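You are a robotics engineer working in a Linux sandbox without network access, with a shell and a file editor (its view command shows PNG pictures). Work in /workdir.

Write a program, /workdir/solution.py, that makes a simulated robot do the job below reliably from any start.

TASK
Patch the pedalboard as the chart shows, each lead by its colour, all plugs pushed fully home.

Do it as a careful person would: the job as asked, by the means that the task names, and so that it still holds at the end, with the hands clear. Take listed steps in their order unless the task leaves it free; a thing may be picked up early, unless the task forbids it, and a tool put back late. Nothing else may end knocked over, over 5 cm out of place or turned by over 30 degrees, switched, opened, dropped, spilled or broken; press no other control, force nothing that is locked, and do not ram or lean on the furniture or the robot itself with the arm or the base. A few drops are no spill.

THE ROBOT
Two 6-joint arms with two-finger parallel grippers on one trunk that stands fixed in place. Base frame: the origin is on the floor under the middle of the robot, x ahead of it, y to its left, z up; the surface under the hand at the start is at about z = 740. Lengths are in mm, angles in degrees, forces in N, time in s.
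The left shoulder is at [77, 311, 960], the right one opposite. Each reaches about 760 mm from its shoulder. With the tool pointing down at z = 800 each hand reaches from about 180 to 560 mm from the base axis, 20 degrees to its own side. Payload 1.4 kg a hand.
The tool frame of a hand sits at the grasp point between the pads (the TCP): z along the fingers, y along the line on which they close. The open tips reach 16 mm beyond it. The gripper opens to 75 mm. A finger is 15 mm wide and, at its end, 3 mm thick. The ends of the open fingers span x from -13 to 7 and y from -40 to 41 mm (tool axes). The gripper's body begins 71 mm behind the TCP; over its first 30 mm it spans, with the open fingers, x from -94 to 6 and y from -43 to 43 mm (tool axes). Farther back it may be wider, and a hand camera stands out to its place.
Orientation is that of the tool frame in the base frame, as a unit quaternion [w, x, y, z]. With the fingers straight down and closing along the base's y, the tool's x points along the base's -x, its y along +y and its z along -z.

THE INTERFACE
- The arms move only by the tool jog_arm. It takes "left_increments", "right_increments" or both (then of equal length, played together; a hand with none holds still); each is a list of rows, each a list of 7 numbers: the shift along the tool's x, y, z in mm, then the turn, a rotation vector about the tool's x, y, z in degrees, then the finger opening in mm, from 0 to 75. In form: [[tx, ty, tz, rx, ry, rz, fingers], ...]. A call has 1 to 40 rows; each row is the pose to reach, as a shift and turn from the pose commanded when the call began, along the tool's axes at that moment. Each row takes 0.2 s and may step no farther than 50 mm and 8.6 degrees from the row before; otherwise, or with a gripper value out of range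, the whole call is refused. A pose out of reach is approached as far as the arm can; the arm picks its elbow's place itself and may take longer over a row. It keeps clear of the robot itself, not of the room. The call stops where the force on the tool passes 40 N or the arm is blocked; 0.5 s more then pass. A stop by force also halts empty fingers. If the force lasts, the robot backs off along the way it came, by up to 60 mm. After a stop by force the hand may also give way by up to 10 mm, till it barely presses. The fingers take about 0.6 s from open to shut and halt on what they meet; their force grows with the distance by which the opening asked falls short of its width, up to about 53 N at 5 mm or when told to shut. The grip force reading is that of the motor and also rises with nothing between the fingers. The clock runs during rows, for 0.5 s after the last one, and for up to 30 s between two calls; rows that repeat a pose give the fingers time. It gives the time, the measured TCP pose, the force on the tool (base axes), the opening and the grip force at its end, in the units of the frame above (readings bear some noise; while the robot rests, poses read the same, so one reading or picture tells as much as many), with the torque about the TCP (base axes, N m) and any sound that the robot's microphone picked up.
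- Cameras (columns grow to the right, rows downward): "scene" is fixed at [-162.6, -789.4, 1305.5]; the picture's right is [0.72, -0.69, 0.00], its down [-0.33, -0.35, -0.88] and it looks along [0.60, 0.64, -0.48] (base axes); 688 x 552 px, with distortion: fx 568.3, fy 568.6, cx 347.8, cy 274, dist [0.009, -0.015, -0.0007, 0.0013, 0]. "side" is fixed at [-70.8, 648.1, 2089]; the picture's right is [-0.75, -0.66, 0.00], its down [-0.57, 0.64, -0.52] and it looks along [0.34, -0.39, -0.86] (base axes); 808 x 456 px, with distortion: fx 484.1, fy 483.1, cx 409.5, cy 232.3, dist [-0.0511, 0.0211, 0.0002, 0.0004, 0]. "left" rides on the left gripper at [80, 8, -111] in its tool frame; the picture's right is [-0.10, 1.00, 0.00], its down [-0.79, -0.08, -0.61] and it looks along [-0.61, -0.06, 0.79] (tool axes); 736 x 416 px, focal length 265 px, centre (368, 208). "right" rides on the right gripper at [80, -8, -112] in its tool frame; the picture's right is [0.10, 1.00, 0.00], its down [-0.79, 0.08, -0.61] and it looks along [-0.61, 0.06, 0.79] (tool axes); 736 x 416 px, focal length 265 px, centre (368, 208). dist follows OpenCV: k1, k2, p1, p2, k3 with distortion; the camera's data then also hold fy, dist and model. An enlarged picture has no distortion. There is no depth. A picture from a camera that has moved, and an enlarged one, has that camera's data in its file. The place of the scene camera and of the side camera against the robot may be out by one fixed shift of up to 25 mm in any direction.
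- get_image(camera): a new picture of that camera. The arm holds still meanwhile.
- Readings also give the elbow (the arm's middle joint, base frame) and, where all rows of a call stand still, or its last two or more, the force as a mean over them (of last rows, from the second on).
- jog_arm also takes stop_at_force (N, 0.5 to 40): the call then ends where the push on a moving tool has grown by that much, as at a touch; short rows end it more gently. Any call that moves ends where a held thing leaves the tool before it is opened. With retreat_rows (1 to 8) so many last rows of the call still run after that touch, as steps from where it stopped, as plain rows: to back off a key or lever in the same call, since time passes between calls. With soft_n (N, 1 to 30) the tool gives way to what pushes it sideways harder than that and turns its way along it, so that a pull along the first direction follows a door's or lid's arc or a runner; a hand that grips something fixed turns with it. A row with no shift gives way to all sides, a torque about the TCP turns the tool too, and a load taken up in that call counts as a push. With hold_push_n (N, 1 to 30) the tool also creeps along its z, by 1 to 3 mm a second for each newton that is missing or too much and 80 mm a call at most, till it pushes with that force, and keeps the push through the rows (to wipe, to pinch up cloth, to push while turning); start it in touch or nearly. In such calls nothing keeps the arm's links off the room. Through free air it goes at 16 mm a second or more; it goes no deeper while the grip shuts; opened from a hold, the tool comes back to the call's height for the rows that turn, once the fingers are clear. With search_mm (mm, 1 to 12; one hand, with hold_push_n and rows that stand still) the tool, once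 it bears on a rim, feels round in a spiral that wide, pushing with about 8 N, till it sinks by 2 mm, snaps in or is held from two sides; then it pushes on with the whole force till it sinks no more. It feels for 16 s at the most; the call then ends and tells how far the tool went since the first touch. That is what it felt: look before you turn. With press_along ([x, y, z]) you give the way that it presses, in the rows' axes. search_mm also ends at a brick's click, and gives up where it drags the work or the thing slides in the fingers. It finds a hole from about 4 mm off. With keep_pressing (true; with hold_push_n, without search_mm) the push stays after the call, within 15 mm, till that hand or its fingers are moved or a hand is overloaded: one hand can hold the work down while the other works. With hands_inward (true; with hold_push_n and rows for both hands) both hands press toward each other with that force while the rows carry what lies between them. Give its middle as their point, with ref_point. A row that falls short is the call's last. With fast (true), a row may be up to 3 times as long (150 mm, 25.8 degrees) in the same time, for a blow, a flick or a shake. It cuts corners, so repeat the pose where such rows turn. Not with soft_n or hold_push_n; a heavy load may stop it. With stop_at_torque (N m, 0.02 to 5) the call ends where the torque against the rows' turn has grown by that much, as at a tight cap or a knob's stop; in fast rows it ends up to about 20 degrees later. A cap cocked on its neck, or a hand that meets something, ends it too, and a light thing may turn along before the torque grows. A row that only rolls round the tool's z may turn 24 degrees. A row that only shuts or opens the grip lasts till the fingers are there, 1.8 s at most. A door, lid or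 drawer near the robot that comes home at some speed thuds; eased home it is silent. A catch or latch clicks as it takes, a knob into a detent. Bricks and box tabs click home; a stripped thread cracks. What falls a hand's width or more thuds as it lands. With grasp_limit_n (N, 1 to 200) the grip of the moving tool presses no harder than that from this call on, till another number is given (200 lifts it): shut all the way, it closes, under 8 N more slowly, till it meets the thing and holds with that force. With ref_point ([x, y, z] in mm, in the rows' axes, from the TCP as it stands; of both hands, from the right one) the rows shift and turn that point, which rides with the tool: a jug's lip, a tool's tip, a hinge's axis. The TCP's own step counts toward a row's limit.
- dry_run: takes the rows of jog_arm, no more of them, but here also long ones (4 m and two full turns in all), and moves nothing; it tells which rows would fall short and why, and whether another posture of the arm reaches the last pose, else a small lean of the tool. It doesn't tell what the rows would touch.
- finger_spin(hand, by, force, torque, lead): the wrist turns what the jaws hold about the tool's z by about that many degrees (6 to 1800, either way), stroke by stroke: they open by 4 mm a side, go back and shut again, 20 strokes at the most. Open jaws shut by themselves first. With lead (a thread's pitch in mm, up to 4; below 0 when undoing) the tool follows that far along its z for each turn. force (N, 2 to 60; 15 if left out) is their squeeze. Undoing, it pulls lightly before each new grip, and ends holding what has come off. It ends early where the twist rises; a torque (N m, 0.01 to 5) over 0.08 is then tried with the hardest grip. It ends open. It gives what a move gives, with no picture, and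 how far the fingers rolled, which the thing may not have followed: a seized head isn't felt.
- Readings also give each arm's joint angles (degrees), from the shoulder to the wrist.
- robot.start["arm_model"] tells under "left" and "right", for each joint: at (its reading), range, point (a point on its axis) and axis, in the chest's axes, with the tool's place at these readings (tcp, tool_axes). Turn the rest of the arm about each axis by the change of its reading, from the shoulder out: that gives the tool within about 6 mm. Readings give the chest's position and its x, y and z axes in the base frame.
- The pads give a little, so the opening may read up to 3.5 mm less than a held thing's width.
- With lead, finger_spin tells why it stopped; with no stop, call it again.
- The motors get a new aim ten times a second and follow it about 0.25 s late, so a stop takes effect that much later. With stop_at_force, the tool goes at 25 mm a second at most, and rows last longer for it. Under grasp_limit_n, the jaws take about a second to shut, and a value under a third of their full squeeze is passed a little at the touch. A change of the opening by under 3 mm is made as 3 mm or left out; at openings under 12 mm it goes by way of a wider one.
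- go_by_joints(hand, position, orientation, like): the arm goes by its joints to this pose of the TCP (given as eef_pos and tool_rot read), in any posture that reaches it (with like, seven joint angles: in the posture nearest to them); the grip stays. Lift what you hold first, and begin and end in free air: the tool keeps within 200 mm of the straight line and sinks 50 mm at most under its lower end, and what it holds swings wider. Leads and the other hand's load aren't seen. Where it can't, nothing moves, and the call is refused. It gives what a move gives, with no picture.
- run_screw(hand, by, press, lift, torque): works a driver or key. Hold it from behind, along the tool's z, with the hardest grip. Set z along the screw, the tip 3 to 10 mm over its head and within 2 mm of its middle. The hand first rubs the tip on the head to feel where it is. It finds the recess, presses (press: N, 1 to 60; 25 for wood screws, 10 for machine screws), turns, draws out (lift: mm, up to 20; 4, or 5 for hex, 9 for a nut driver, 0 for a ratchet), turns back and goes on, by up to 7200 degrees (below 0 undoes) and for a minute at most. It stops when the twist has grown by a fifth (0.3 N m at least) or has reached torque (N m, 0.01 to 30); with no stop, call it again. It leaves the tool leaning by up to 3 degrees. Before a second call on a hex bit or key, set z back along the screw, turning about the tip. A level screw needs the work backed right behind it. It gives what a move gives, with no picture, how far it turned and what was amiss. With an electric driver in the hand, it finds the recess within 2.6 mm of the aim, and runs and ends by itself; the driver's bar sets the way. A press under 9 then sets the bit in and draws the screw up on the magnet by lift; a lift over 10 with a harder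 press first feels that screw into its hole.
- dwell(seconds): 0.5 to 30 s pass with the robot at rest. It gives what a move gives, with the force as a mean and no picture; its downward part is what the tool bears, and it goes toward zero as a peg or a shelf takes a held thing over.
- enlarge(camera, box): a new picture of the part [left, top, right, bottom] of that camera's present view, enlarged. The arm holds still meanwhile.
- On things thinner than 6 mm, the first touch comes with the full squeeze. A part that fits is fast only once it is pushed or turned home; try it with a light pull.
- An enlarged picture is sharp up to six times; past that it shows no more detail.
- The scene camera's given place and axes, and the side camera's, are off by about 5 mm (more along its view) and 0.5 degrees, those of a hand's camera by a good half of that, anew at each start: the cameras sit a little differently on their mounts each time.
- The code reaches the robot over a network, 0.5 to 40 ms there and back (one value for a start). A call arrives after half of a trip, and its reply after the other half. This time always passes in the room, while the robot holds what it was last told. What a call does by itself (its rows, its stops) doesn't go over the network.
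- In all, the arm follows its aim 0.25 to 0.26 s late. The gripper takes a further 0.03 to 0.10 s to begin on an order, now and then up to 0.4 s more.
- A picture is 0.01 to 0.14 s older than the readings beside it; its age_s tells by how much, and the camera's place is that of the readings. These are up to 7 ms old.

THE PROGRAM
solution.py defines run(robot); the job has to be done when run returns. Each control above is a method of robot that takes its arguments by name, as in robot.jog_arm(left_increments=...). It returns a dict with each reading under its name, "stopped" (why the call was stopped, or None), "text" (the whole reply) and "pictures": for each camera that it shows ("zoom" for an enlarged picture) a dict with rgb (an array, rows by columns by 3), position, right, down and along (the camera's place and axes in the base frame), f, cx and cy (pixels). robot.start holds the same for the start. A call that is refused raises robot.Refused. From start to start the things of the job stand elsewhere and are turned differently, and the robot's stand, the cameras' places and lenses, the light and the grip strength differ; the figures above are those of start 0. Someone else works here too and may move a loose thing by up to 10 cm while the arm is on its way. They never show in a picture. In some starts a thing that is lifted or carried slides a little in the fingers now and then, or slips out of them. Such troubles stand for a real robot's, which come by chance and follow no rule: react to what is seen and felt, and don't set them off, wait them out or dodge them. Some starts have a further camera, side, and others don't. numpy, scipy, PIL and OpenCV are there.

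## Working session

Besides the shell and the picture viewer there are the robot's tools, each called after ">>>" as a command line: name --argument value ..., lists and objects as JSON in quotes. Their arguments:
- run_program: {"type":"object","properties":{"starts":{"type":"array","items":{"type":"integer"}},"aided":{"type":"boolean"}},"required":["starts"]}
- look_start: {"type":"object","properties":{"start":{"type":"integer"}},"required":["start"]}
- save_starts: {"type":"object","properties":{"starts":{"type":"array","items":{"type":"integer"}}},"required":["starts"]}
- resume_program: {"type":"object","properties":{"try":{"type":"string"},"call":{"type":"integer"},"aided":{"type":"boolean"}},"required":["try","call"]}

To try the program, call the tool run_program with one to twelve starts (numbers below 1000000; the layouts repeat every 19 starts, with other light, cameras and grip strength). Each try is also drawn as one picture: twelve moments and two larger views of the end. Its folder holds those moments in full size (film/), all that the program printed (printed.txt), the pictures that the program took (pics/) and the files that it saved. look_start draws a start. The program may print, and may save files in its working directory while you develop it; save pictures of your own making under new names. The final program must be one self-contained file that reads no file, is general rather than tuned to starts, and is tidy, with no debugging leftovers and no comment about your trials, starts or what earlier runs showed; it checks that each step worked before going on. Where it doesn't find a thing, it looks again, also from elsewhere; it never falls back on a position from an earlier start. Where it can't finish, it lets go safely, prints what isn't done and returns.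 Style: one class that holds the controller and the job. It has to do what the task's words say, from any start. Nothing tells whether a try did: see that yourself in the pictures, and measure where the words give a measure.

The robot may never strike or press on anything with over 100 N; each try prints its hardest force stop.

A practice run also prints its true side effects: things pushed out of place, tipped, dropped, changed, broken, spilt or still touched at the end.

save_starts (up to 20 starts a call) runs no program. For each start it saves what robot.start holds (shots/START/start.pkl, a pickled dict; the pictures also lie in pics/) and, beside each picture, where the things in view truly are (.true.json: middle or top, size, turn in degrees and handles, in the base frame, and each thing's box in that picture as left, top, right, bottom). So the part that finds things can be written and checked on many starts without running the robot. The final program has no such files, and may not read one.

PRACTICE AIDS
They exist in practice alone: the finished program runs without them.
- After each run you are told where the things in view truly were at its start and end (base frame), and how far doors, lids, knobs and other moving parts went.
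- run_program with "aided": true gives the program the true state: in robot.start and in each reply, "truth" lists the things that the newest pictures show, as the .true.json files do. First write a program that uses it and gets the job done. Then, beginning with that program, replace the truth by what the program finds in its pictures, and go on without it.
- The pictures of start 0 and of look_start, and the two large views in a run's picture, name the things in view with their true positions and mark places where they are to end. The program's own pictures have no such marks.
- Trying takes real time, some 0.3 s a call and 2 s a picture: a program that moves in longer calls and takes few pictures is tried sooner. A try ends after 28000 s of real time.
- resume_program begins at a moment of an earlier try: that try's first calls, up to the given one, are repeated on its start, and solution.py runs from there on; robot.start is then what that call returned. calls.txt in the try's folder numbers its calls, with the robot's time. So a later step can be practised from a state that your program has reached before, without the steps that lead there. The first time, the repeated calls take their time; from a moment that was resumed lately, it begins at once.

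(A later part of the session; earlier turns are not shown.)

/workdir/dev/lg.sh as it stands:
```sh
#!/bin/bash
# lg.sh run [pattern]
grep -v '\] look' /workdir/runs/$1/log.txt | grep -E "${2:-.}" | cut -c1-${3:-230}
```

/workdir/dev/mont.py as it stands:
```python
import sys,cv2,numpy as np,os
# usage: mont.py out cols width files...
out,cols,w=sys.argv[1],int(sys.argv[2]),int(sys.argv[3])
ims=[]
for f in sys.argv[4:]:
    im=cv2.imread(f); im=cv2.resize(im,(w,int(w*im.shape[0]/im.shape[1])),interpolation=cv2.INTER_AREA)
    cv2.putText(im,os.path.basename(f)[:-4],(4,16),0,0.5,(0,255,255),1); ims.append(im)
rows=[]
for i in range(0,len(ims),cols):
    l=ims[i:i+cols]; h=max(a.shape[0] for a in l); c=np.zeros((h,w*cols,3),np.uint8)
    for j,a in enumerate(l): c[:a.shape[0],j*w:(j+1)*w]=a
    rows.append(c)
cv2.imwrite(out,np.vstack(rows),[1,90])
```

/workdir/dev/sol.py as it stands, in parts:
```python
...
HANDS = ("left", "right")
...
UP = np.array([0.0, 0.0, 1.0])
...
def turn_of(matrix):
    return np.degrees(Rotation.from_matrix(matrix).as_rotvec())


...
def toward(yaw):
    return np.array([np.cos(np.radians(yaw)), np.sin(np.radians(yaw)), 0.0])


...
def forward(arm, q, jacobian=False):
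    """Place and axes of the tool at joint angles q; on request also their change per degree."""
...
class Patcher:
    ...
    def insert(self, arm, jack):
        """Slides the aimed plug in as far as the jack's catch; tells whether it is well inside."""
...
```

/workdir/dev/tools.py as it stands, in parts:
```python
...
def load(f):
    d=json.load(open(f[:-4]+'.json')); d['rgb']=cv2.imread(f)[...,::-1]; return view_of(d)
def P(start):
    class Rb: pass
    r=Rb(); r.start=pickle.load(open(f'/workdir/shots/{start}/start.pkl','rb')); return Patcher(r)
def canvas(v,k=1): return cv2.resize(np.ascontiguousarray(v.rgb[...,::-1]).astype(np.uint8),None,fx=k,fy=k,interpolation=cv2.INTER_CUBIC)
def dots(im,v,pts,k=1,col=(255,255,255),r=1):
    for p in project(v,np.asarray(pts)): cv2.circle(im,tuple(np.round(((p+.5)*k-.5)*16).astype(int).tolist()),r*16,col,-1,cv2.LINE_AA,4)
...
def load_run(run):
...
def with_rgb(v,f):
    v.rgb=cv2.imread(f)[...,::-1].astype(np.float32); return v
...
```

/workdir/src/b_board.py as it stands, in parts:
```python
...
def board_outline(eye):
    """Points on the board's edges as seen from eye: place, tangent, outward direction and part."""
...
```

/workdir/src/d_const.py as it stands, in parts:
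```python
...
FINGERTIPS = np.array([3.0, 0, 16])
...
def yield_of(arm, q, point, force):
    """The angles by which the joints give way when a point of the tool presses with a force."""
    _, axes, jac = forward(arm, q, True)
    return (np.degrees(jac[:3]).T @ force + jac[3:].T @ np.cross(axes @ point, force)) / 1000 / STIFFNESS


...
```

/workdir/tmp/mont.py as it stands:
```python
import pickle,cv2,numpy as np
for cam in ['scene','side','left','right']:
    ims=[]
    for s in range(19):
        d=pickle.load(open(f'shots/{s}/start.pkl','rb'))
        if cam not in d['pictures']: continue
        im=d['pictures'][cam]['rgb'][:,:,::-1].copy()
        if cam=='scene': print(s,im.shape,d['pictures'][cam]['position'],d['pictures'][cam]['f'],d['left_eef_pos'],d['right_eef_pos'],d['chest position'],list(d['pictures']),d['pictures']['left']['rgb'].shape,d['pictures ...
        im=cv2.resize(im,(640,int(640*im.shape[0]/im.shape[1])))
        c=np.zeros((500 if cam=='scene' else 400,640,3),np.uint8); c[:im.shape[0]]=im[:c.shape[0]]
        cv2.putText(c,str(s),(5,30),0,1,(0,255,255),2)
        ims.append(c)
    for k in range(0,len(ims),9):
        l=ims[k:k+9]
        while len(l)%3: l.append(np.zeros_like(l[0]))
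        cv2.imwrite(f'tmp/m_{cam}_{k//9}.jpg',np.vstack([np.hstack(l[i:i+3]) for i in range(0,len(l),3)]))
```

```bash
cd /workdir && dev/lg.sh 024_start14 . 200 | awk -F'[][]' '$2>=40 && $2<=90' | head -60; echo ......;  dev/lg.sh 024_start14 . 200 | awk -F'[][]' '$2>=300 && $2<=380' | head -90
```

```text
[40] examine place=[426.3  505.15 746.45] yaw=-171.01 slope=0.17 score=0.79 share=0.85
[40] settle tries=0 miss=[-0.01 -0.   -0.97 -0.11  0.13 -0.07]
[41] picked w=13.0 F=[ 0.4 -0.6  1. ] place=[-0.49  0.   11.39] way=[ 0.94  0.   -0.34] sense=-1 lean=20
[42] lay touch=[390.   412.   747.07] way=-105.0 cost=0.34
[46] SNAP locate {'colour': 'blue'}
[50] examine place=[293.4  114.79 749.19] yaw=-150.27 slope=0.23 score=0.9 share=0.77
[51] examine place=[384.82 256.74 746.47] yaw=84.33 slope=0.1 score=0.9 share=0.81
[51] located colour=blue plugs=[(array([293., 115., 749.]), -150), (array([385., 257., 746.]), 84)] over=set()
[51] plan hand=left colour=blue lean=14 jack=1
[55] examine place=[296.75 111.41 748.84] yaw=-148.18 slope=-4.89 score=0.88 share=0.94
[58] settle tries=2 miss=[-0.73  0.64  0.68  0.18  0.04  0.03]
[59] examine place=[295.35 111.94 750.4 ] yaw=-148.21 slope=-4.75 score=0.89 share=0.87
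[61] settle tries=1 miss=[-0.45  0.12  0.3  -0.09  0.17  0.02]
[62] examine place=[295.97 111.29 750.94] yaw=-147.93 slope=-4.91 score=0.87 share=0.81
[63] settle tries=1 miss=[-0.3   0.03  0.29  0.01  0.13  0.09]
[64] picked w=13.0 F=[ 3.8 -2.9  0.2] place=[-5.04 -0.   10.8 ] way=[-0.97  0.    0.24] sense=1 lean=14
[65] SNAP plug_in {'hand': 'left', 'jack': 1}
[68] board step=[ 0.03  0.05 -0.95 -0.32 -1.    0.01] agree=231 sought=254 sd=[0.07 0.19 0.08 0.31 0.24 0.26]
[70] settle tries=1 miss=[-0.36 -0.2   0.36  0.07  0.12 -0.09]
[71] hold place=[-5.26  0.01 11.86] pitch=13.19 share=0.9
[71] board step=[-0.06 -0.05  0.11  0.38  0.19  0.07] agree=27 sought=99 sd=[0.14 0.23 0.14 0.44 0.32 0.4 ]
[75] SNAP locate {'colour': 'blue'}
[80] examine place=[310.95 120.76 750.66] yaw=-131.92 slope=1.91 score=0.9 share=0.93
[81] examine place=[290.98 122.37 750.47] yaw=-117.82 slope=-1.18 score=0.9 share=0.8
[81] located colour=blue plugs=[(array([311., 121., 751.]), -132), (array([291., 122., 750.]), -118)] over=set()
[81] plan hand=left colour=blue lean=24 jack=1
[84] examine place=[314.52 122.09 748.55] yaw=-131.31 slope=-0.5 score=0.88 share=0.77
[88] settle tries=3 miss=[-0.75  0.6   0.62 -0.03 -0.1   0.08]
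[89] examine place=[312.84 120.76 749.54] yaw=-131.42 slope=0.05 score=0.85 share=0.81
......
[301] board step=[-0.13  0.14 -0.18 -2.85  0.52 -0.48] agree=261 sought=301 sd=[0.06 0.15 0.07 0.15 0.17 0.15]
[302] board step=[-0.01 -0.02 -0.03  0.17 -0.03  0.47] agree=78 sought=130 sd=[0.08 0.15 0.09 0.16 0.1  0.14]
[302] inspect jack=4 gap=13.01 share=0.79 place=[-30.81  -0.43  -0.04] way=[1.   0.   0.02]
[302]    TRUE ([518.0, 47.0, 789.0], -88.0, [(array([-16.8,  -0.5,   0. ]), 91, -87.0)])
[302] SNAP locate {'colour': 'green'}
[306] examine place=[ 384.9  -191.02  745.29] yaw=-61.16 slope=-2.7 score=0.9 share=0.87
[306] located colour=green plugs=[(array([ 385., -191.,  745.]), -61)] over=set()
[306] plan hand=right colour=green lean=24 jack=7
[309] examine place=[ 385.08 -188.06  745.46] yaw=-61.23 slope=-2.39 score=0.89 share=0.89
[310] settle tries=0 miss=[-0.19 -0.54 -0.17  0.04 -0.01 -0.  ]
[311] examine place=[ 384.39 -187.52  746.6 ] yaw=-61.31 slope=-2.52 score=0.9 share=0.79
[316] settle tries=4 miss=[ 0.09 -0.04 -2.01 -0.11  0.1   0.04]
[317] examine place=[ 385.02 -189.31  745.73] yaw=-62.09 slope=-0.63 score=0.88 share=0.84
[319] settle tries=2 miss=[ 0.27 -0.38 -2.48 -0.73 -0.18 -0.24]
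[320] picked w=12.8 F=[-4.6 -1.  11.8] place=[-3.31 -0.   14.88] way=[-0.92 -0.    0.38] sense=1 lean=24
[321] SNAP plug_in {'hand': 'right', 'jack': 7}
[323] board step=[ 0.38 -0.71 -0.49  4.7  -0.91  5.13] agree=174 sought=214 sd=[0.1  0.18 0.13 0.43 0.3  0.34]
[327] settle tries=4 miss=[ 0.28  0.28 -0.39 -0.33 -0.09 -0.17]
[328] hold place=[-6.51  0.18 17.58] pitch=22.97 share=0.76
[328] board step=[ 0.15 -0.12  0.14  0.59  1.39  0.73] agree=11 sought=55 sd=[0.16 0.22 0.23 0.68 0.35 0.58]
[331] SNAP locate {'colour': 'green'}
[335] examine place=[ 378.55 -187.79  748.18] yaw=-66.71 slope=-0.34 score=0.9 share=0.98
[335] located colour=green plugs=[(array([ 379., -188.,  748.]), -67)] over=set()
[335] plan hand=right colour=green lean=30 jack=7
[338] examine place=[ 376.92 -187.21  747.32] yaw=-66.78 slope=-1.1 score=0.88 share=0.93
[339] settle tries=0 miss=[-1.08 -0.14  0.46 -0.05  0.16  0.12]
[340] examine place=[ 378.06 -186.99  747.  ] yaw=-66.69 slope=-1.43 score=0.87 share=0.74
[344] settle tries=3 miss=[-0.16 -0.12 -0.49  0.05 -0.02 -0.03]
[345] examine place=[ 376.72 -188.96  746.59] yaw=-66.65 slope=-0.43 score=0.86 share=0.73
[347] settle tries=2 miss=[ 2.07  0.53  0.08 -0.15 -0.57  0.09]
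[348] picked w=12.7 F=[-2.4 -1.5  4.6] place=[-2.59  0.   12.52] way=[-0.87  0.    0.49] sense=1 lean=30
[349] SNAP plug_in {'hand': 'right', 'jack': 7}
[351] board step=[ 0.2  -0.18  0.06  0.8   1.63  2.03] agree=174 sought=237 sd=[0.09 0.17 0.13 0.42 0.25 0.29]
[354] settle tries=2 miss=[-0.73  0.1  -0.77  0.09  0.35  0.07]
[355] hold place=[-3.11  0.05 13.08] pitch=29.86 share=0.81
[355] board step=[ 0.09  0.03  0.06 -0.31  0.51 -0.25] agree=22 sought=80 sd=[0.12 0.19 0.16 0.58 0.37 0.37]
[358] SNAP locate {'colour': 'green'}
[362] examine place=[ 373.96 -189.53  747.28] yaw=-67.82 slope=-1.51 score=0.9 share=0.95
[362] located colour=green plugs=[(array([ 374., -190.,  747.]), -68)] over=set()
[362] plan hand=right colour=green lean=18 jack=7
[365] examine place=[ 373.25 -188.92  746.9 ] yaw=-68.07 slope=-1.18 score=0.89 share=0.93
[366] settle tries=0 miss=[-0.42  0.23 -0.26  0.1  -0.07 -0.1 ]
[367] examine place=[ 373.2  -187.72  746.85] yaw=-67.75 slope=-1.58 score=0.88 share=0.81
[372] settle tries=4 miss=[-0.38 -0.11 -1.03 -0.11 -0.03  0.03]
[373] examine place=[ 374.67 -189.3   747.56] yaw=-66.93 slope=-0.82 score=0.89 share=0.89
[373] settle tries=0 miss=[ 0.47 -0.45 -0.39 -0.4  -0.15  0.36]
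[374] picked w=12.8 F=[-0.7 -0.2  0.7] place=[-5.27  0.   12.15] way=[-0.96  0.    0.29] sense=1 lean=18
[375] SNAP plug_in {'hand': 'right', 'jack': 7}
[377] board step=[ 0.12 -0.28 -0.63  2.37 -1.44  1.6 ] agree=176 sought=211 sd=[0.11 0.18 0.13 0.45 0.32 0.39]
[378] settle tries=0 miss=[ 0.26 -0.21  0.47  0.02 -0.05 -0.09]
[379] hold place=[-5.92  0.04 13.16] pitch=16.95 share=0.79
[379] board step=[-0.01  0.13  0.18 -0.84  1.14 -1.12] agree=16 sought=44 sd=[0.14 0.22 0.17 0.43 0.25 0.39]
```

```bash
cd /workdir && dev/lg.sh 024_start14 '\] board' 120 | awk '{print}' | sed -E 's/step=\[[^]]*\]//; s/sd=.*//' | tr '\n' ';' | cut -c1-6000; ls runs/024_start14/pics | head -5; python3 - <<'E'
import sys; sys.path.insert(0,'/workdir/dev')
from tools import *
tr,pic=load_run('024_start14')
print([pic[c] for c in (71,328,355,379)])
ims=[]
for c in (71,328,355,379):
    t=[t for t in tr if t['call']==c and t['tag']=='board'][0]
    v=with_rgb(t['view'],pic[c]); im=canvas(v)
    pts=board_outline(v.place)[0]; dots(im,v,pts[(pts-v.place)@v.axes[:,2]>30],1,(255,0,255))
    ims.append(im)
cv2.imwrite('/workdir/tmp/a.jpg',np.vstack([np.hstack(ims[:2]),np.hstack(ims[2:])]))
E
```

```text
[3] board  agree=367 sought=401 ;[5] board  agree=375 sought=403 ;[8] board  agree=217 sought=237 ;[10] board  agree=232 sought=254 ;[12] board  agree=294 sought=328 ;[15] board  agree=374 sought=415 ;[18] board  agree=252 sought=281 ;[20] board  agree=186 sought=218 ;[22] board  agree=283 sought=326 ;[68] board  agree=231 sought=254 ;[71] board  agree=27 sought=99 ;[100] board  agree=251 sought=313 ;[103] board  agree=44 sought=117 ;[109] board  agree=74 sought=129 ;[114] board  agree=66 sought=125 ;[119] board  agree=72 sought=128 ;[131] board  agree=286 sought=321 ;[132] board  agree=94 sought=126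 ;[153] board  agree=248 sought=298 ;[156] board  agree=82 sought=138 ;[160] board  agree=93 sought=148 ;[171] board  agree=280 sought=314 ;[172] board  agree=101 sought=139 ;[284] board  agree=234 sought=276 ;[286] board  agree=60 sought=126 ;[290] board  agree=68 sought=124 ;[301] board  agree=261 sought=301 ;[302] board  agree=78 sought=130 ;[323] board  agree=174 sought=214 ;[328] board  agree=11 sought=55 ;[351] board  agree=174 sought=237 ;[355] board  agree=22 sought=80 ;[377] board  agree=176 sought=211 ;[379] board  agree=16 sought=44 ;[401] board  agree=170 sought=249 ;[404] board  agree=29 sought=89 ;[433] board  agree=181 sought=241 ;[438] board  agree=20 sought=78 ;[464] board  agree=175 sought=245 ;[468] board  agree=22 sought=83 ;[493] board  agree=174 sought=214 ;[495] board  agree=30 sought=56 ;[500] board  agree=34 sought=58 ;[504] board  agree=34 sought=60 ;[515] board  agree=209 sought=250 ;[516] board  agree=72 sought=88 ;[568] board  agree=180 sought=213 ;[571] board  agree=30 sought=78 ;[575] board  agree=39 sought=71 ;[586] board  agree=216 sought=243 ;[587] board  agree=66 sought=91 ;[606] board  agree=186 sought=220 ;[609] board  agree=45 sought=84 ;[614] board  agree=40 sought=80 ;[627] board  agree=187 sought=218 ;[628] board  agree=57 sought=70 ;[633] board  agree=108 sought=127 ;[638] board  agree=154 sought=213 ;[639] board  agree=25 sought=86 ;[642] board  agree=142 sought=209 ;[651] board  agree=151 sought=226 ;[652] board  agree=49 sought=92 ;[656] board  agree=167 sought=214 ;[661] board  agree=173 sought=227 ;[662] board  agree=31 sought=116 ;[664] board  agree=158 sought=212 ;[673] board  agree=182 sought=246 ;[674] board  agree=74 sought=124 ;[678] board  agree=160 sought=184 ;[683] board  agree=164 sought=222 ;[684] board  agree=28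 sought=98 ;[687] board  agree=127 sought=198 ;[699] board  agree=173 sought=234 ;[700] board  agree=66 sought=110 ;[707] board  agree=120 sought=134 ;[713] board  agree=157 sought=232 ;[714] board  agree=31 sought=95 ;[720] board  agree=122 sought=207 ;[731] board  agree=169 sought=243 ;[732] board  agree=44 sought=96 ;[736] board  agree=175 sought=197 ;[741] board  agree=182 sought=241 ;[742] board  agree=47 sought=127 ;[744] board  agree=161 sought=222 ;[754] board  agree=198 sought=256 ;[755] board  agree=63 sought=139 ;[759] board  agree=187 sought=208 ;[764] board  agree=187 sought=247 ;[765] board  agree=17 sought=158 ;[769] board  agree=58 sought=219 ;[781] board  agree=187 sought=238 ;[782] board  agree=99 sought=174 ;
000_left.json
000_left.png
000_right.json
000_right.png
000_scene.json
['/workdir/runs/024_start14/pics/087_zoom.png', '/workdir/runs/024_start14/pics/369_zoom.png', '/workdir/runs/024_start14/pics/397_zoom.png', '/workdir/runs/024_start14/pics/422_zoom.png']
```

View /workdir/tmp/a.jpg

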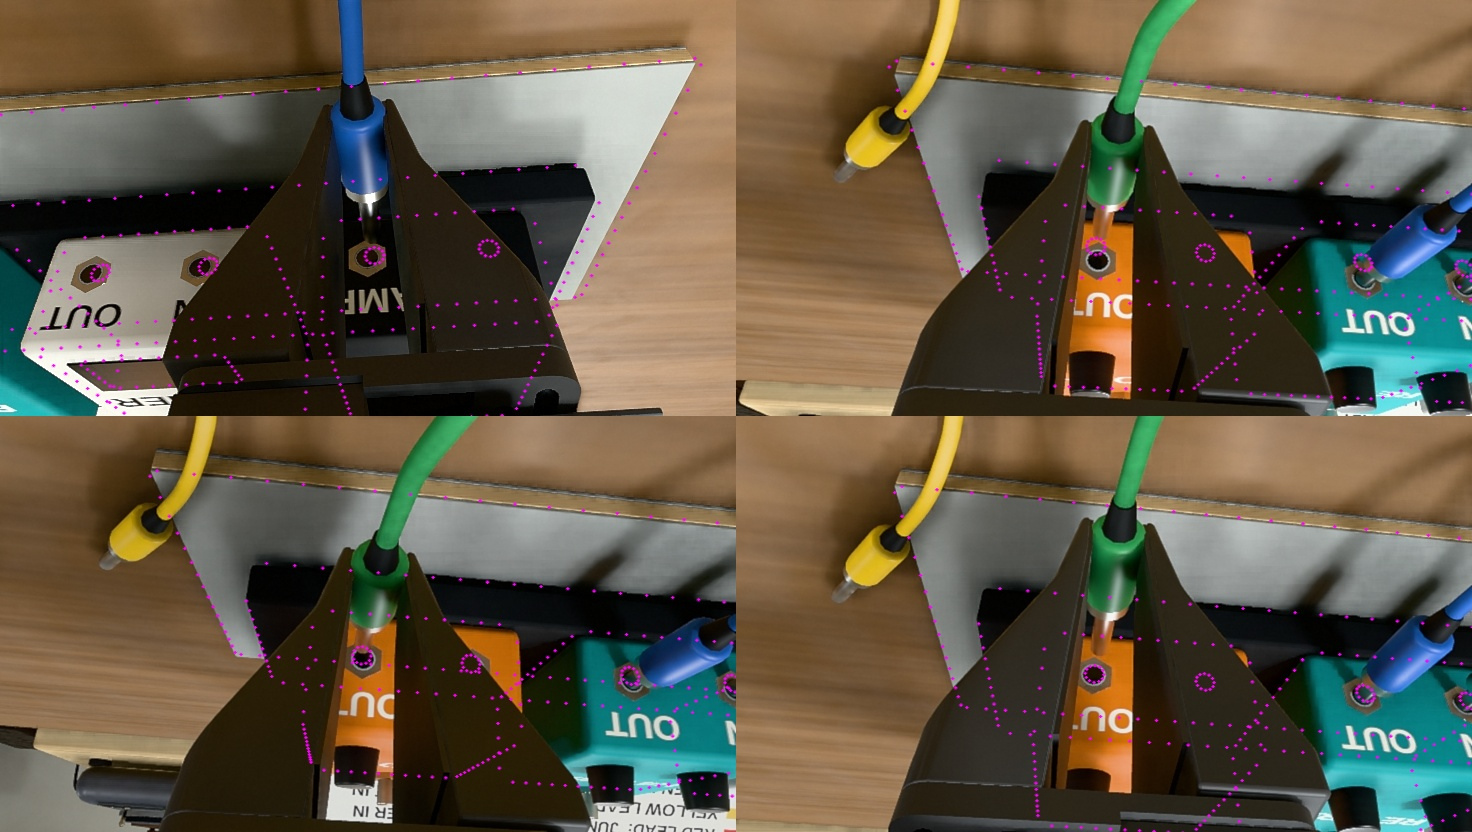

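```bash
cd /workdir && dev/lg.sh 024_start14 'shove|stop|NOTE|inspect|TRUE' 420 | awk -F'[][]' '$2>=625' | head -60; cat tmp/help.py | head -50
```

```text
[628] inspect jack=0 gap=12.38 share=0.81 place=[-30.18  -0.29   0.12] way=[1.   0.01 0.02]
[628]    TRUE ([519.0, 47.0, 789.0], -88.0, [(array([-17.8,  -0.4,   0. ]), 91, 92.0)])
[639] inspect jack=0 gap=17.94 share=0.87 place=[-35.74   0.89   0.05] way=[1.   0.01 0.  ]
[639]    TRUE ([519.0, 47.0, 789.0], -88.0, [(array([-17.8,  -0.4,  -1. ]), 91, 92.0)])
[647] stop text=stopped in row 7 (right hand): the arm was blocked (hand on something outside); the commanded pose is now the measured one
[647] shove n=20 heard= off=[12.13  1.6   0.59] jack=0 helper=[-2.97 23.48 89.27] text=['stops so far: 1', 'stopped in row 7 (right hand): the arm was blocked (hand on something outside); the commanded pose is now the measured one']
[652] inspect jack=0 gap=12.73 share=0.84 place=[-30.53  -0.47   0.38] way=[1.   0.01 0.02]
[652]    TRUE ([519.0, 47.0, 789.0], -88.0, [(array([-16.8,   0.6,  -1. ]), 91, 92.0)])
[662] inspect jack=1 gap=10.66 share=0.77 place=[-28.46  -0.91   0.47] way=[1.   0.01 0.03]
[662]    TRUE ([519.0, 47.0, 789.0], -88.0, [(array([-17.2,  -0.4,   0. ]), 91, 93.0)])
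[669] stop text=stopped in row 6 (right hand): the arm was blocked (hand on something outside); the commanded pose is now the measured one
[669] shove n=20 heard= off=[19.22  0.89  0.57] jack=1 helper=[ -2.31 -32.09  88.94] text=['stops so far: 2', 'stopped in row 6 (right hand): the arm was blocked (hand on something outside); the commanded pose is now the measured one']
[674] inspect jack=1 gap=11.85 share=0.76 place=[-29.65  -0.36   0.21] way=[1.   0.01 0.02]
[674]    TRUE ([519.0, 47.0, 789.0], -88.0, [(array([-16.2,   0.5,   0. ]), 91, 92.0)])
[684] inspect jack=2 gap=9.73 share=0.51 place=[-27.53   0.04   0.2 ] way=[ 1.   -0.01  0.03]
[684]    TRUE ([519.0, 47.0, 789.0], -88.0, [(array([-17.3,   0.5,   0. ]), 91, 92.0)])
[695] stop text=stopped in row 7 (right hand): the arm was blocked (hand on something outside); the commanded pose is now the measured one
[695] shove n=20 heard= off=[20.07  1.17  0.22] jack=2 helper=[  5.41 -70.23  90.49] text=['stops so far: 3', 'stopped in row 7 (right hand): the arm was blocked (hand on something outside); the commanded pose is now the measured one']
[700] inspect jack=2 gap=12.7 share=0.84 place=[-30.5    0.32   0.07] way=[ 1.   -0.    0.01]
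[700]    TRUE ([519.0, 47.0, 789.0], -88.0, [(array([-16.3,   0.5,   0. ]), 91, 92.0)])
[714] inspect jack=7 gap=15.82 share=0.64 place=[-33.62  -0.37   0.16] way=[ 1.   -0.01  0.03]
[714]    TRUE ([519.0, 47.0, 789.0], -88.0, [(array([-18.7,   0.4,  -1. ]), 91, -88.0)])
[727] stop text=stopped in row 7 (left hand): the arm was blocked (hand on something outside); the commanded pose is now the measured one
[727] shove n=20 heard= off=[14.6  -1.58  0.01] jack=7 helper=[  4.94 -28.74  91.18] text=['stops so far: 4', 'stopped in row 7 (left hand): the arm was blocked (hand on something outside); the commanded pose is now the measured one']
[732] inspect jack=7 gap=12.76 share=0.69 place=[-30.56   0.65   0.06] way=[ 1.   -0.01  0.  ]
[732]    TRUE ([519.0, 47.0, 789.0], -88.0, [(array([-16.7,   0.4,  -1. ]), 91, -88.0)])
[742] inspect jack=5 gap=12.55 share=0.6 place=[-30.35   0.53   0.37] way=[ 1.   -0.01  0.02]
[742]    TRUE ([519.0, 47.0, 789.0], -88.0, [(array([-17.2,   0.5,   0. ]), 90, 91.0)])
[750] stop text=stopped in row 10 (left hand): the arm was blocked (hand on something outside); the commanded pose is now the measured one
[750] shove n=20 heard= off=[20.2  -1.19  1.22] jack=5 helper=[10.77 67.22 90.83] text=['stops so far: 5', 'stopped in row 10 (left hand): the arm was blocked (hand on something outside); the commanded pose is now the measured one']
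[755] inspect jack=5 gap=10.66 share=0.71 place=[-28.46   0.53   0.02] way=[ 1.   -0.01  0.02]
[755]    TRUE ([520.0, 47.0, 789.0], -88.0, [(array([-15.2,   0.4,   0. ]), 91, 92.0)])
[765] inspect jack=4 gap=6.25 share=0.44 place=[-24.05  -0.13   0.06] way=[1.   0.01 0.05]
[765]    TRUE ([520.0, 47.0, 789.0], -88.0, [(array([-17.8,  -0.5,   0. ]), 90, -87.0)])
[776] shove n=20 heard= off=[26.93 -0.23  0.4 ] jack=4 helper=[  9.42 126.78  90.66] text=['stops so far: 5']
[777] NOTE ['heard: snap']
[777] shove n=22 heard=heard: snap off=[36.97 -0.58  1.17] jack=4 helper=[  9.36 126.88  90.51] text=['heard: snap', 'stops so far: 5']
[782] inspect jack=4 gap=0.5 share=0.71 place=[-18.3    0.1    0.11] way=[ 1.   -0.    0.02]
[782]    TRUE ([520.0, 47.0, 789.0], -88.0, [(array([-4.8,  0. ,  0. ]), 91, -88.0)])
import sys; sys.path.insert(0,'dev')
from tools import *
B=pickle.load(open('tmp/boards.pkl','rb'))
def lead(arm,q,point,f):
    place,axes,jac=forward(arm,q,True)
    load=(np.degrees(jac[:3]).T@f+jac[3:].T@np.cross(point-place,f))/1000/STIFFNESS
    o=q+load; room=np.minimum(o-arm.limits[:,0],arm.limits[:,1]-o).min()
    return np.linalg.norm(forward(arm,o)[0]-place),room
for n in range(19):
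    p=P(n); o=np.array([*B[n][:2],740.]); yaw=B[n][2]; R=turn([0,0,yaw])
    row=[]
    for j in (0,1,2,3,4,5,6,7):
        best=(999,'-')
        for h,arm in p.arms.items():
            for lean in (52,58,62):
                axes=tool_axes(yaw,lean); plug=o+R@(JACKS[j]-[29+5,0,0]); place=plug-axes@np.array([1,0,9.])
                q=inverse(arm,place,axes,2)
                if q is None: continue
                l,room=lead(arm,q,plug,22*R[:,0])
                if room>0 and off_stand(place+axes@arm.eye)>0: best=min(best,(round(l),h[0].upper()+str(lean)))
        row.append(f'{best[0]:3d}{best[1]:3s}')
    reach=[]
    for h,arm in p.arms.items():
        far=None
        for y in np.arange(-200,201,50)*-SIDE[h]:
            tip=o+R@[-40,y,75]; ok=False
            for lean in (0,10,20,30):
                axes=tool_axes(p.bearing(arm,tip),lean); q=inverse(arm,tip-axes@[3,0,16.],axes,2)
                if q is not None:
                    l,room=lead(arm,q,tip,-30*UP)
                    if l<105: ok=True; break
            if ok: far=(int(y),lean,round(l))
        reach.append(far)
    print(n,o[:2],yaw,' '.join(row),reach)
```

```bash
cd /workdir && python3 - <<'E'
import sys; sys.path.insert(0,'/workdir/dev')
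from tools import *
M=pickle.load(open('runs/024_start14/moves.pkl','rb'))
p=P(14); way=toward(2)
for c,h in ((647,'right'),(669,'right'),(695,'right'),(727,'left'),(750,'left'),(776,'left'),(777,'left')):
    for hand in HANDS:
        m=[m for m in M if m['hand']==hand and m['call']<c][-1]; arm=p.arms[hand]; q=m['q']
        if hand==h: pt,f=FINGERTIPS,-32*UP-7*way
        else: pt,f=np.array([0,0,8.]),(22 if c==777 else 20)*way
        d=yield_of(arm,q,pt,f)
        a,b=forward(arm,q),forward(arm,q+d)
        m2=[m for m in M if m['hand']==hand and m['call']==c][0]
        print(c,hand,'H' if hand==h else 'P','q',q.round(0),'d',d.round(1),'lead',(b[0]-a[0]).round(0),round(np.linalg.norm(b[0]-a[0])),'rot',round(np.linalg.norm(turn_of(a[1].T@b[1]))),'F',m2['F'])
E
ls runs; cat runs/024_start14/calls.txt | sed -n 645,648p | cut -c1-900
```

```text
647 left P q [ 18.  17. 142. -20. 104.  15.] d [ -1.4  -2.2  -5.6 -20.8   4.7   0. ] lead [100.  -7. 111.] 149 rot 29 F [-1.7 -1.2  0.8]
647 right H q [39. 53. 68. 20. 90.  1.] d [ 1.8 13.8  9.7 27.9 -4.4  1.1] lead [-193. -125. -158.] 279 rot 52 F [-1.9 -3.8  4.5]
669 left P q [ 25.  20. 135. -15. 107.  21.] d [ -2.   -2.1  -5.3 -20.1   6.4  -0. ] lead [ 99.  -7. 106.] 145 rot 29 F [-1.7 -0.2  1. ]
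669 right H q [34. 53. 63. 34. 90.  0.] d [ 1.5 13.1  8.9 22.2 -3.8  1. ] lead [-171.  -91. -133.] 235 rot 44 F [ 0.3 -1.1  5.9]
695 left P q [ 34.  25. 127.  -9. 113.  28.] d [ -2.9  -1.9  -4.7 -18.3   8.5  -0. ] lead [93. -4. 95.] 133 rot 27 F [-2.  -1.1  1.1]
695 right H q [31. 61. 46. 53. 90.  0.] d [ 1.3 12.7  8.  15.8 -3.4  0.9] lead [-140.  -60. -120.] 194 rot 37 F [2.2 0.  5.2]
727 left H q [32. 58. 51. 49. 90. -1.] d [ 1.5 12.7  8.2 16.9 -4.3  1.2] lead [-146.   63. -122.] 200 rot 38 F [-1.3  2.3  5.1]
727 right P q [ 30.  26. 126.  -9. 108.  23.] d [ -2.3  -2.2  -5.2 -20.3   6.9   0.1] lead [101.  12. 105.] 146 rot 29 F [-1.9 -1.6  2.3]
750 left H q [22. 58. 51. 58. 90. -0.] d [ 1.  11.8  7.3 10.8 -3.2  0.9] lead [-118.   30. -103.] 160 rot 30 F [-1.8  1.3  4.7]
750 right P q [ 42.  35. 110.   2. 115.  33.] d [ -3.8  -1.9  -4.2 -17.6  10.    0. ] lead [96.  3. 90.] 132 rot 27 F [-1.8  1.   2.1]
776 left H q [16. 51. 63. 53. 90. -0.] d [ 0.7 11.3  7.4 10.7 -2.4  0.6] lead [-120.   21.  -94.] 154 rot 30 F [ 1.8 -0.6  7. ]
776 right P q [ 46.  41.  99.   9. 116.  37.] d [ -4.3  -1.8  -3.9 -16.9  11.    0. ] lead [98. -2. 85.] 130 rot 27 F [-9.1 -2.9  0.7]
777 left H q [16. 52. 63. 53. 90. -0.] d [ 0.7 11.3  7.4 10.7 -2.5  0.7] lead [-120.   21.  -94.] 154 rot 29 F [-5.5  2.3  5.2]
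777 right P q [ 46.  41.  99.   9. 116.  37.] d [ -4.8  -2.   -4.2 -18.6  12.    0.1] lead [106.  -5.  96.] 143 rot 29 F [-5.6 -1.  -0.6]
002_start0
003_start1
004_start1
005_start11
005_start14
005_start4
006_start4
007_start4
008_start14
008_start4
009_start4
010_start4
011_start14
012_start14
013_start16
014_start14
015_start14
016_start14
017_start14
018_start14
019_start14
020_start14
021_start14
022_start14
023_start14
024_start14
645 927.6 s jog_arm
646 930.4 s jog_arm
647 932.2 s jog_arm
648 934.7 s jog_arm
```

```bash
cd /workdir && python3 - <<'E'
import sys; sys.path.insert(0,'/workdir/dev')
from tools import *
B=pickle.load(open('tmp/boards.pkl','rb')); print({n:np.round(B[n]).tolist() for n in range(19)})
tr,pic=load_run('024_start14')
print(pic[3],pic[633],pic[642])
E
python3 dev/mont.py tmp/a.jpg 2 736 $(ls runs/024_start14/pics/* | grep png | sed -n '7p;8p') runs/024_start14/film/$(ls runs/024_start14/film | sed -n 11p) runs/024_start14/film/$(ls runs/024_start14/film | sed -n 10p); ls runs/024_start14/film
```

```text
{0: [460, -30, 5], 1: [525.0, -55.0, 2.0], 2: [447.0, -43.0, -15.0], 3: [478.0, -53.0, 4.0], 4: [530.0, -45.0, -15.0], 5: [430, -40, -10], 6: [479.0, 48.0, -12.0], 7: [513.0, 130.0, -12.0], 8: [460, -10, 0], 9: [462.0, -53.0, 9.0], 10: [451.0, -112.0, 4.0], 11: [430.0, -3.0, -9.0], 12: [497.0, -107.0, 11.0], 13: [478.0, 54.0, 10.0], 14: [517.0, 47.0, 2.0], 15: [530, -140, 5], 16: [422.0, -27.0, 7.0], 17: [459.0, 11.0, 5.0], 18: [440, -70, 5]}
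/workdir/runs/024_start14/pics/003_left.png /workdir/runs/024_start14/pics/686_right.png /workdir/runs/024_start14/pics/695_left.png
00_0s.png
01_38s.png
02_83s.png
03_122s.png
04_172s.png
05_249s.png
06_404s.png
07_556s.png
08_727s.png
09_851s.png
10_995s.png
11_1132s.png
```

View /workdir/tmp/a.jpg

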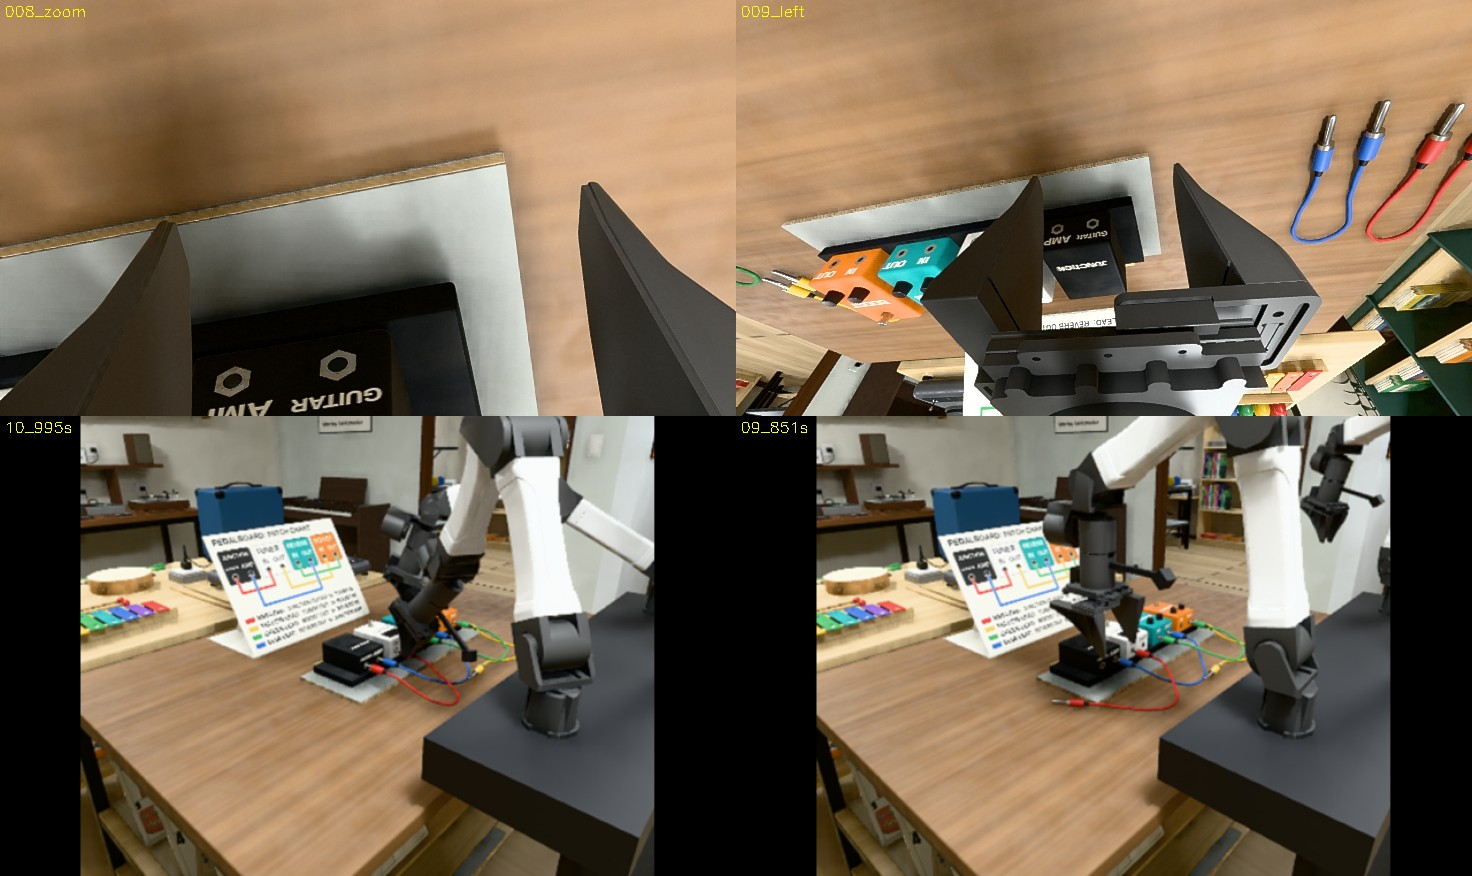

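```bash
cd /workdir && python3 - <<'E'
import json,glob
d=json.load(open(glob.glob('shots/14/pics/*scene*.true.json')[0]))
for t in (d if isinstance(d,list) else d.get('things',d)): print({k:v for k,v in t.items() if k!='box'})
E
for r in 016 017 018 019 020 021 022 023; do echo $r; grep -h TRUE runs/${r}_*/log.txt | sed -E 's/.*TRUE \((\[[^]]*\], [-0-9.]*).*/\1/' | uniq | tr '\n' ';'; echo; done; ls runs/021_start14 runs/021_start14/pics | head -40
```

```text
{'name': 'red pedal lead', 'centre': [547.0, 594.0, 743.0], 'corners': [[475.0, 567.0, 747.0], [608.0, 586.0, 742.0], [601.0, 622.0, 742.0], [472.0, 608.0, 747.0]], 'top_z': 747.0}
{'name': 'red patch plug', 'centre': [437.0, 606.0, 747.0], 'size': [14.0, 14.0, 70.0], 'yaw': -85.0, 'tilt': 90, 'foot_top_z': [740.0, 754.0]}
{'name': 'red patch plug', 'centre': [440.0, 564.0, 747.0], 'size': [14.0, 14.0, 70.0], 'yaw': -85.0, 'tilt': 90, 'foot_top_z': [740.0, 754.0]}
{'name': 'yellow pedal lead', 'centre': [653.0, -281.0, 743.0], 'corners': [[593.0, -330.0, 747.0], [714.0, -282.0, 742.0], [695.0, -239.0, 742.0], [576.0, -291.0, 747.0]], 'top_z': 747.0}
{'name': 'yellow patch plug', 'centre': [544.0, -305.0, 747.0], 'size': [14.0, 14.0, 70.0], 'yaw': -67.0, 'tilt': 90, 'foot_top_z': [740.0, 754.0]}
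{'name': 'yellow patch plug', 'centre': [561.0, -343.0, 747.0], 'size': [14.0, 14.0, 70.0], 'yaw': -67.0, 'tilt': 90, 'foot_top_z': [740.0, 754.0]}
{'name': 'green pedal lead', 'centre': [492.0, -426.0, 743.0], 'corners': [[448.0, -489.0, 747.0], [546.0, -414.0, 742.0], [520.0, -372.0, 742.0], [421.0, -457.0, 747.0]], 'top_z': 747.0}
{'name': 'green patch plug', 'centre': [394.0, -479.0, 747.0], 'size': [14.0, 14.0, 70.0], 'yaw': -50.0, 'tilt': 90, 'foot_top_z': [740.0, 754.0]}
{'name': 'green patch plug', 'centre': [421.0, -512.0, 747.0], 'size': [14.0, 14.0, 70.0], 'yaw': -51.0, 'tilt': 90, 'foot_top_z': [740.0, 754.0]}
{'name': 'blue pedal lead', 'centre': [536.0, 495.0, 743.0], 'corners': [[466.0, 463.0, 747.0], [590.0, 483.0, 742.0], [582.0, 530.0, 742.0], [459.0, 505.0, 747.0]], 'top_z': 747.0}
{'name': 'blue patch plug', 'centre': [425.0, 500.0, 747.0], 'size': [14.0, 14.0, 70.0], 'yaw': -81.0, 'tilt': 90, 'foot_top_z': [740.0, 754.0]}
{'name': 'blue patch plug', 'centre': [431.0, 458.0, 747.0], 'size': [14.0, 14.0, 70.0], 'yaw': -81.0, 'tilt': 90, 'foot_top_z': [740.0, 754.0]}
{'name': 'pedalboard', 'centre': [517.0, 47.0, 789.0], 'size': [430.0, 112.0, 81.0], 'yaw': -88.0, 'tilt': 0, 'foot_top_z': [749.0, 830.0]}
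{'name': 'patching work board', 'centre': [502.0, 47.0, 751.0], 'size': [480.0, 170.0, 23.0], 'yaw': -88.0, 'tilt': 0, 'foot_top_z': [740.0, 763.0]}
016
[518.0, 47.0, 789.0], -88.0;
017

018

019

020

021

022

023

runs/021_start14:
calls.txt
film
film.png
log.txt
moves.pkl
pics
printed.txt
solution.py
trace.pkl

runs/021_start14/pics:
098_zoom.json
098_zoom.png
```

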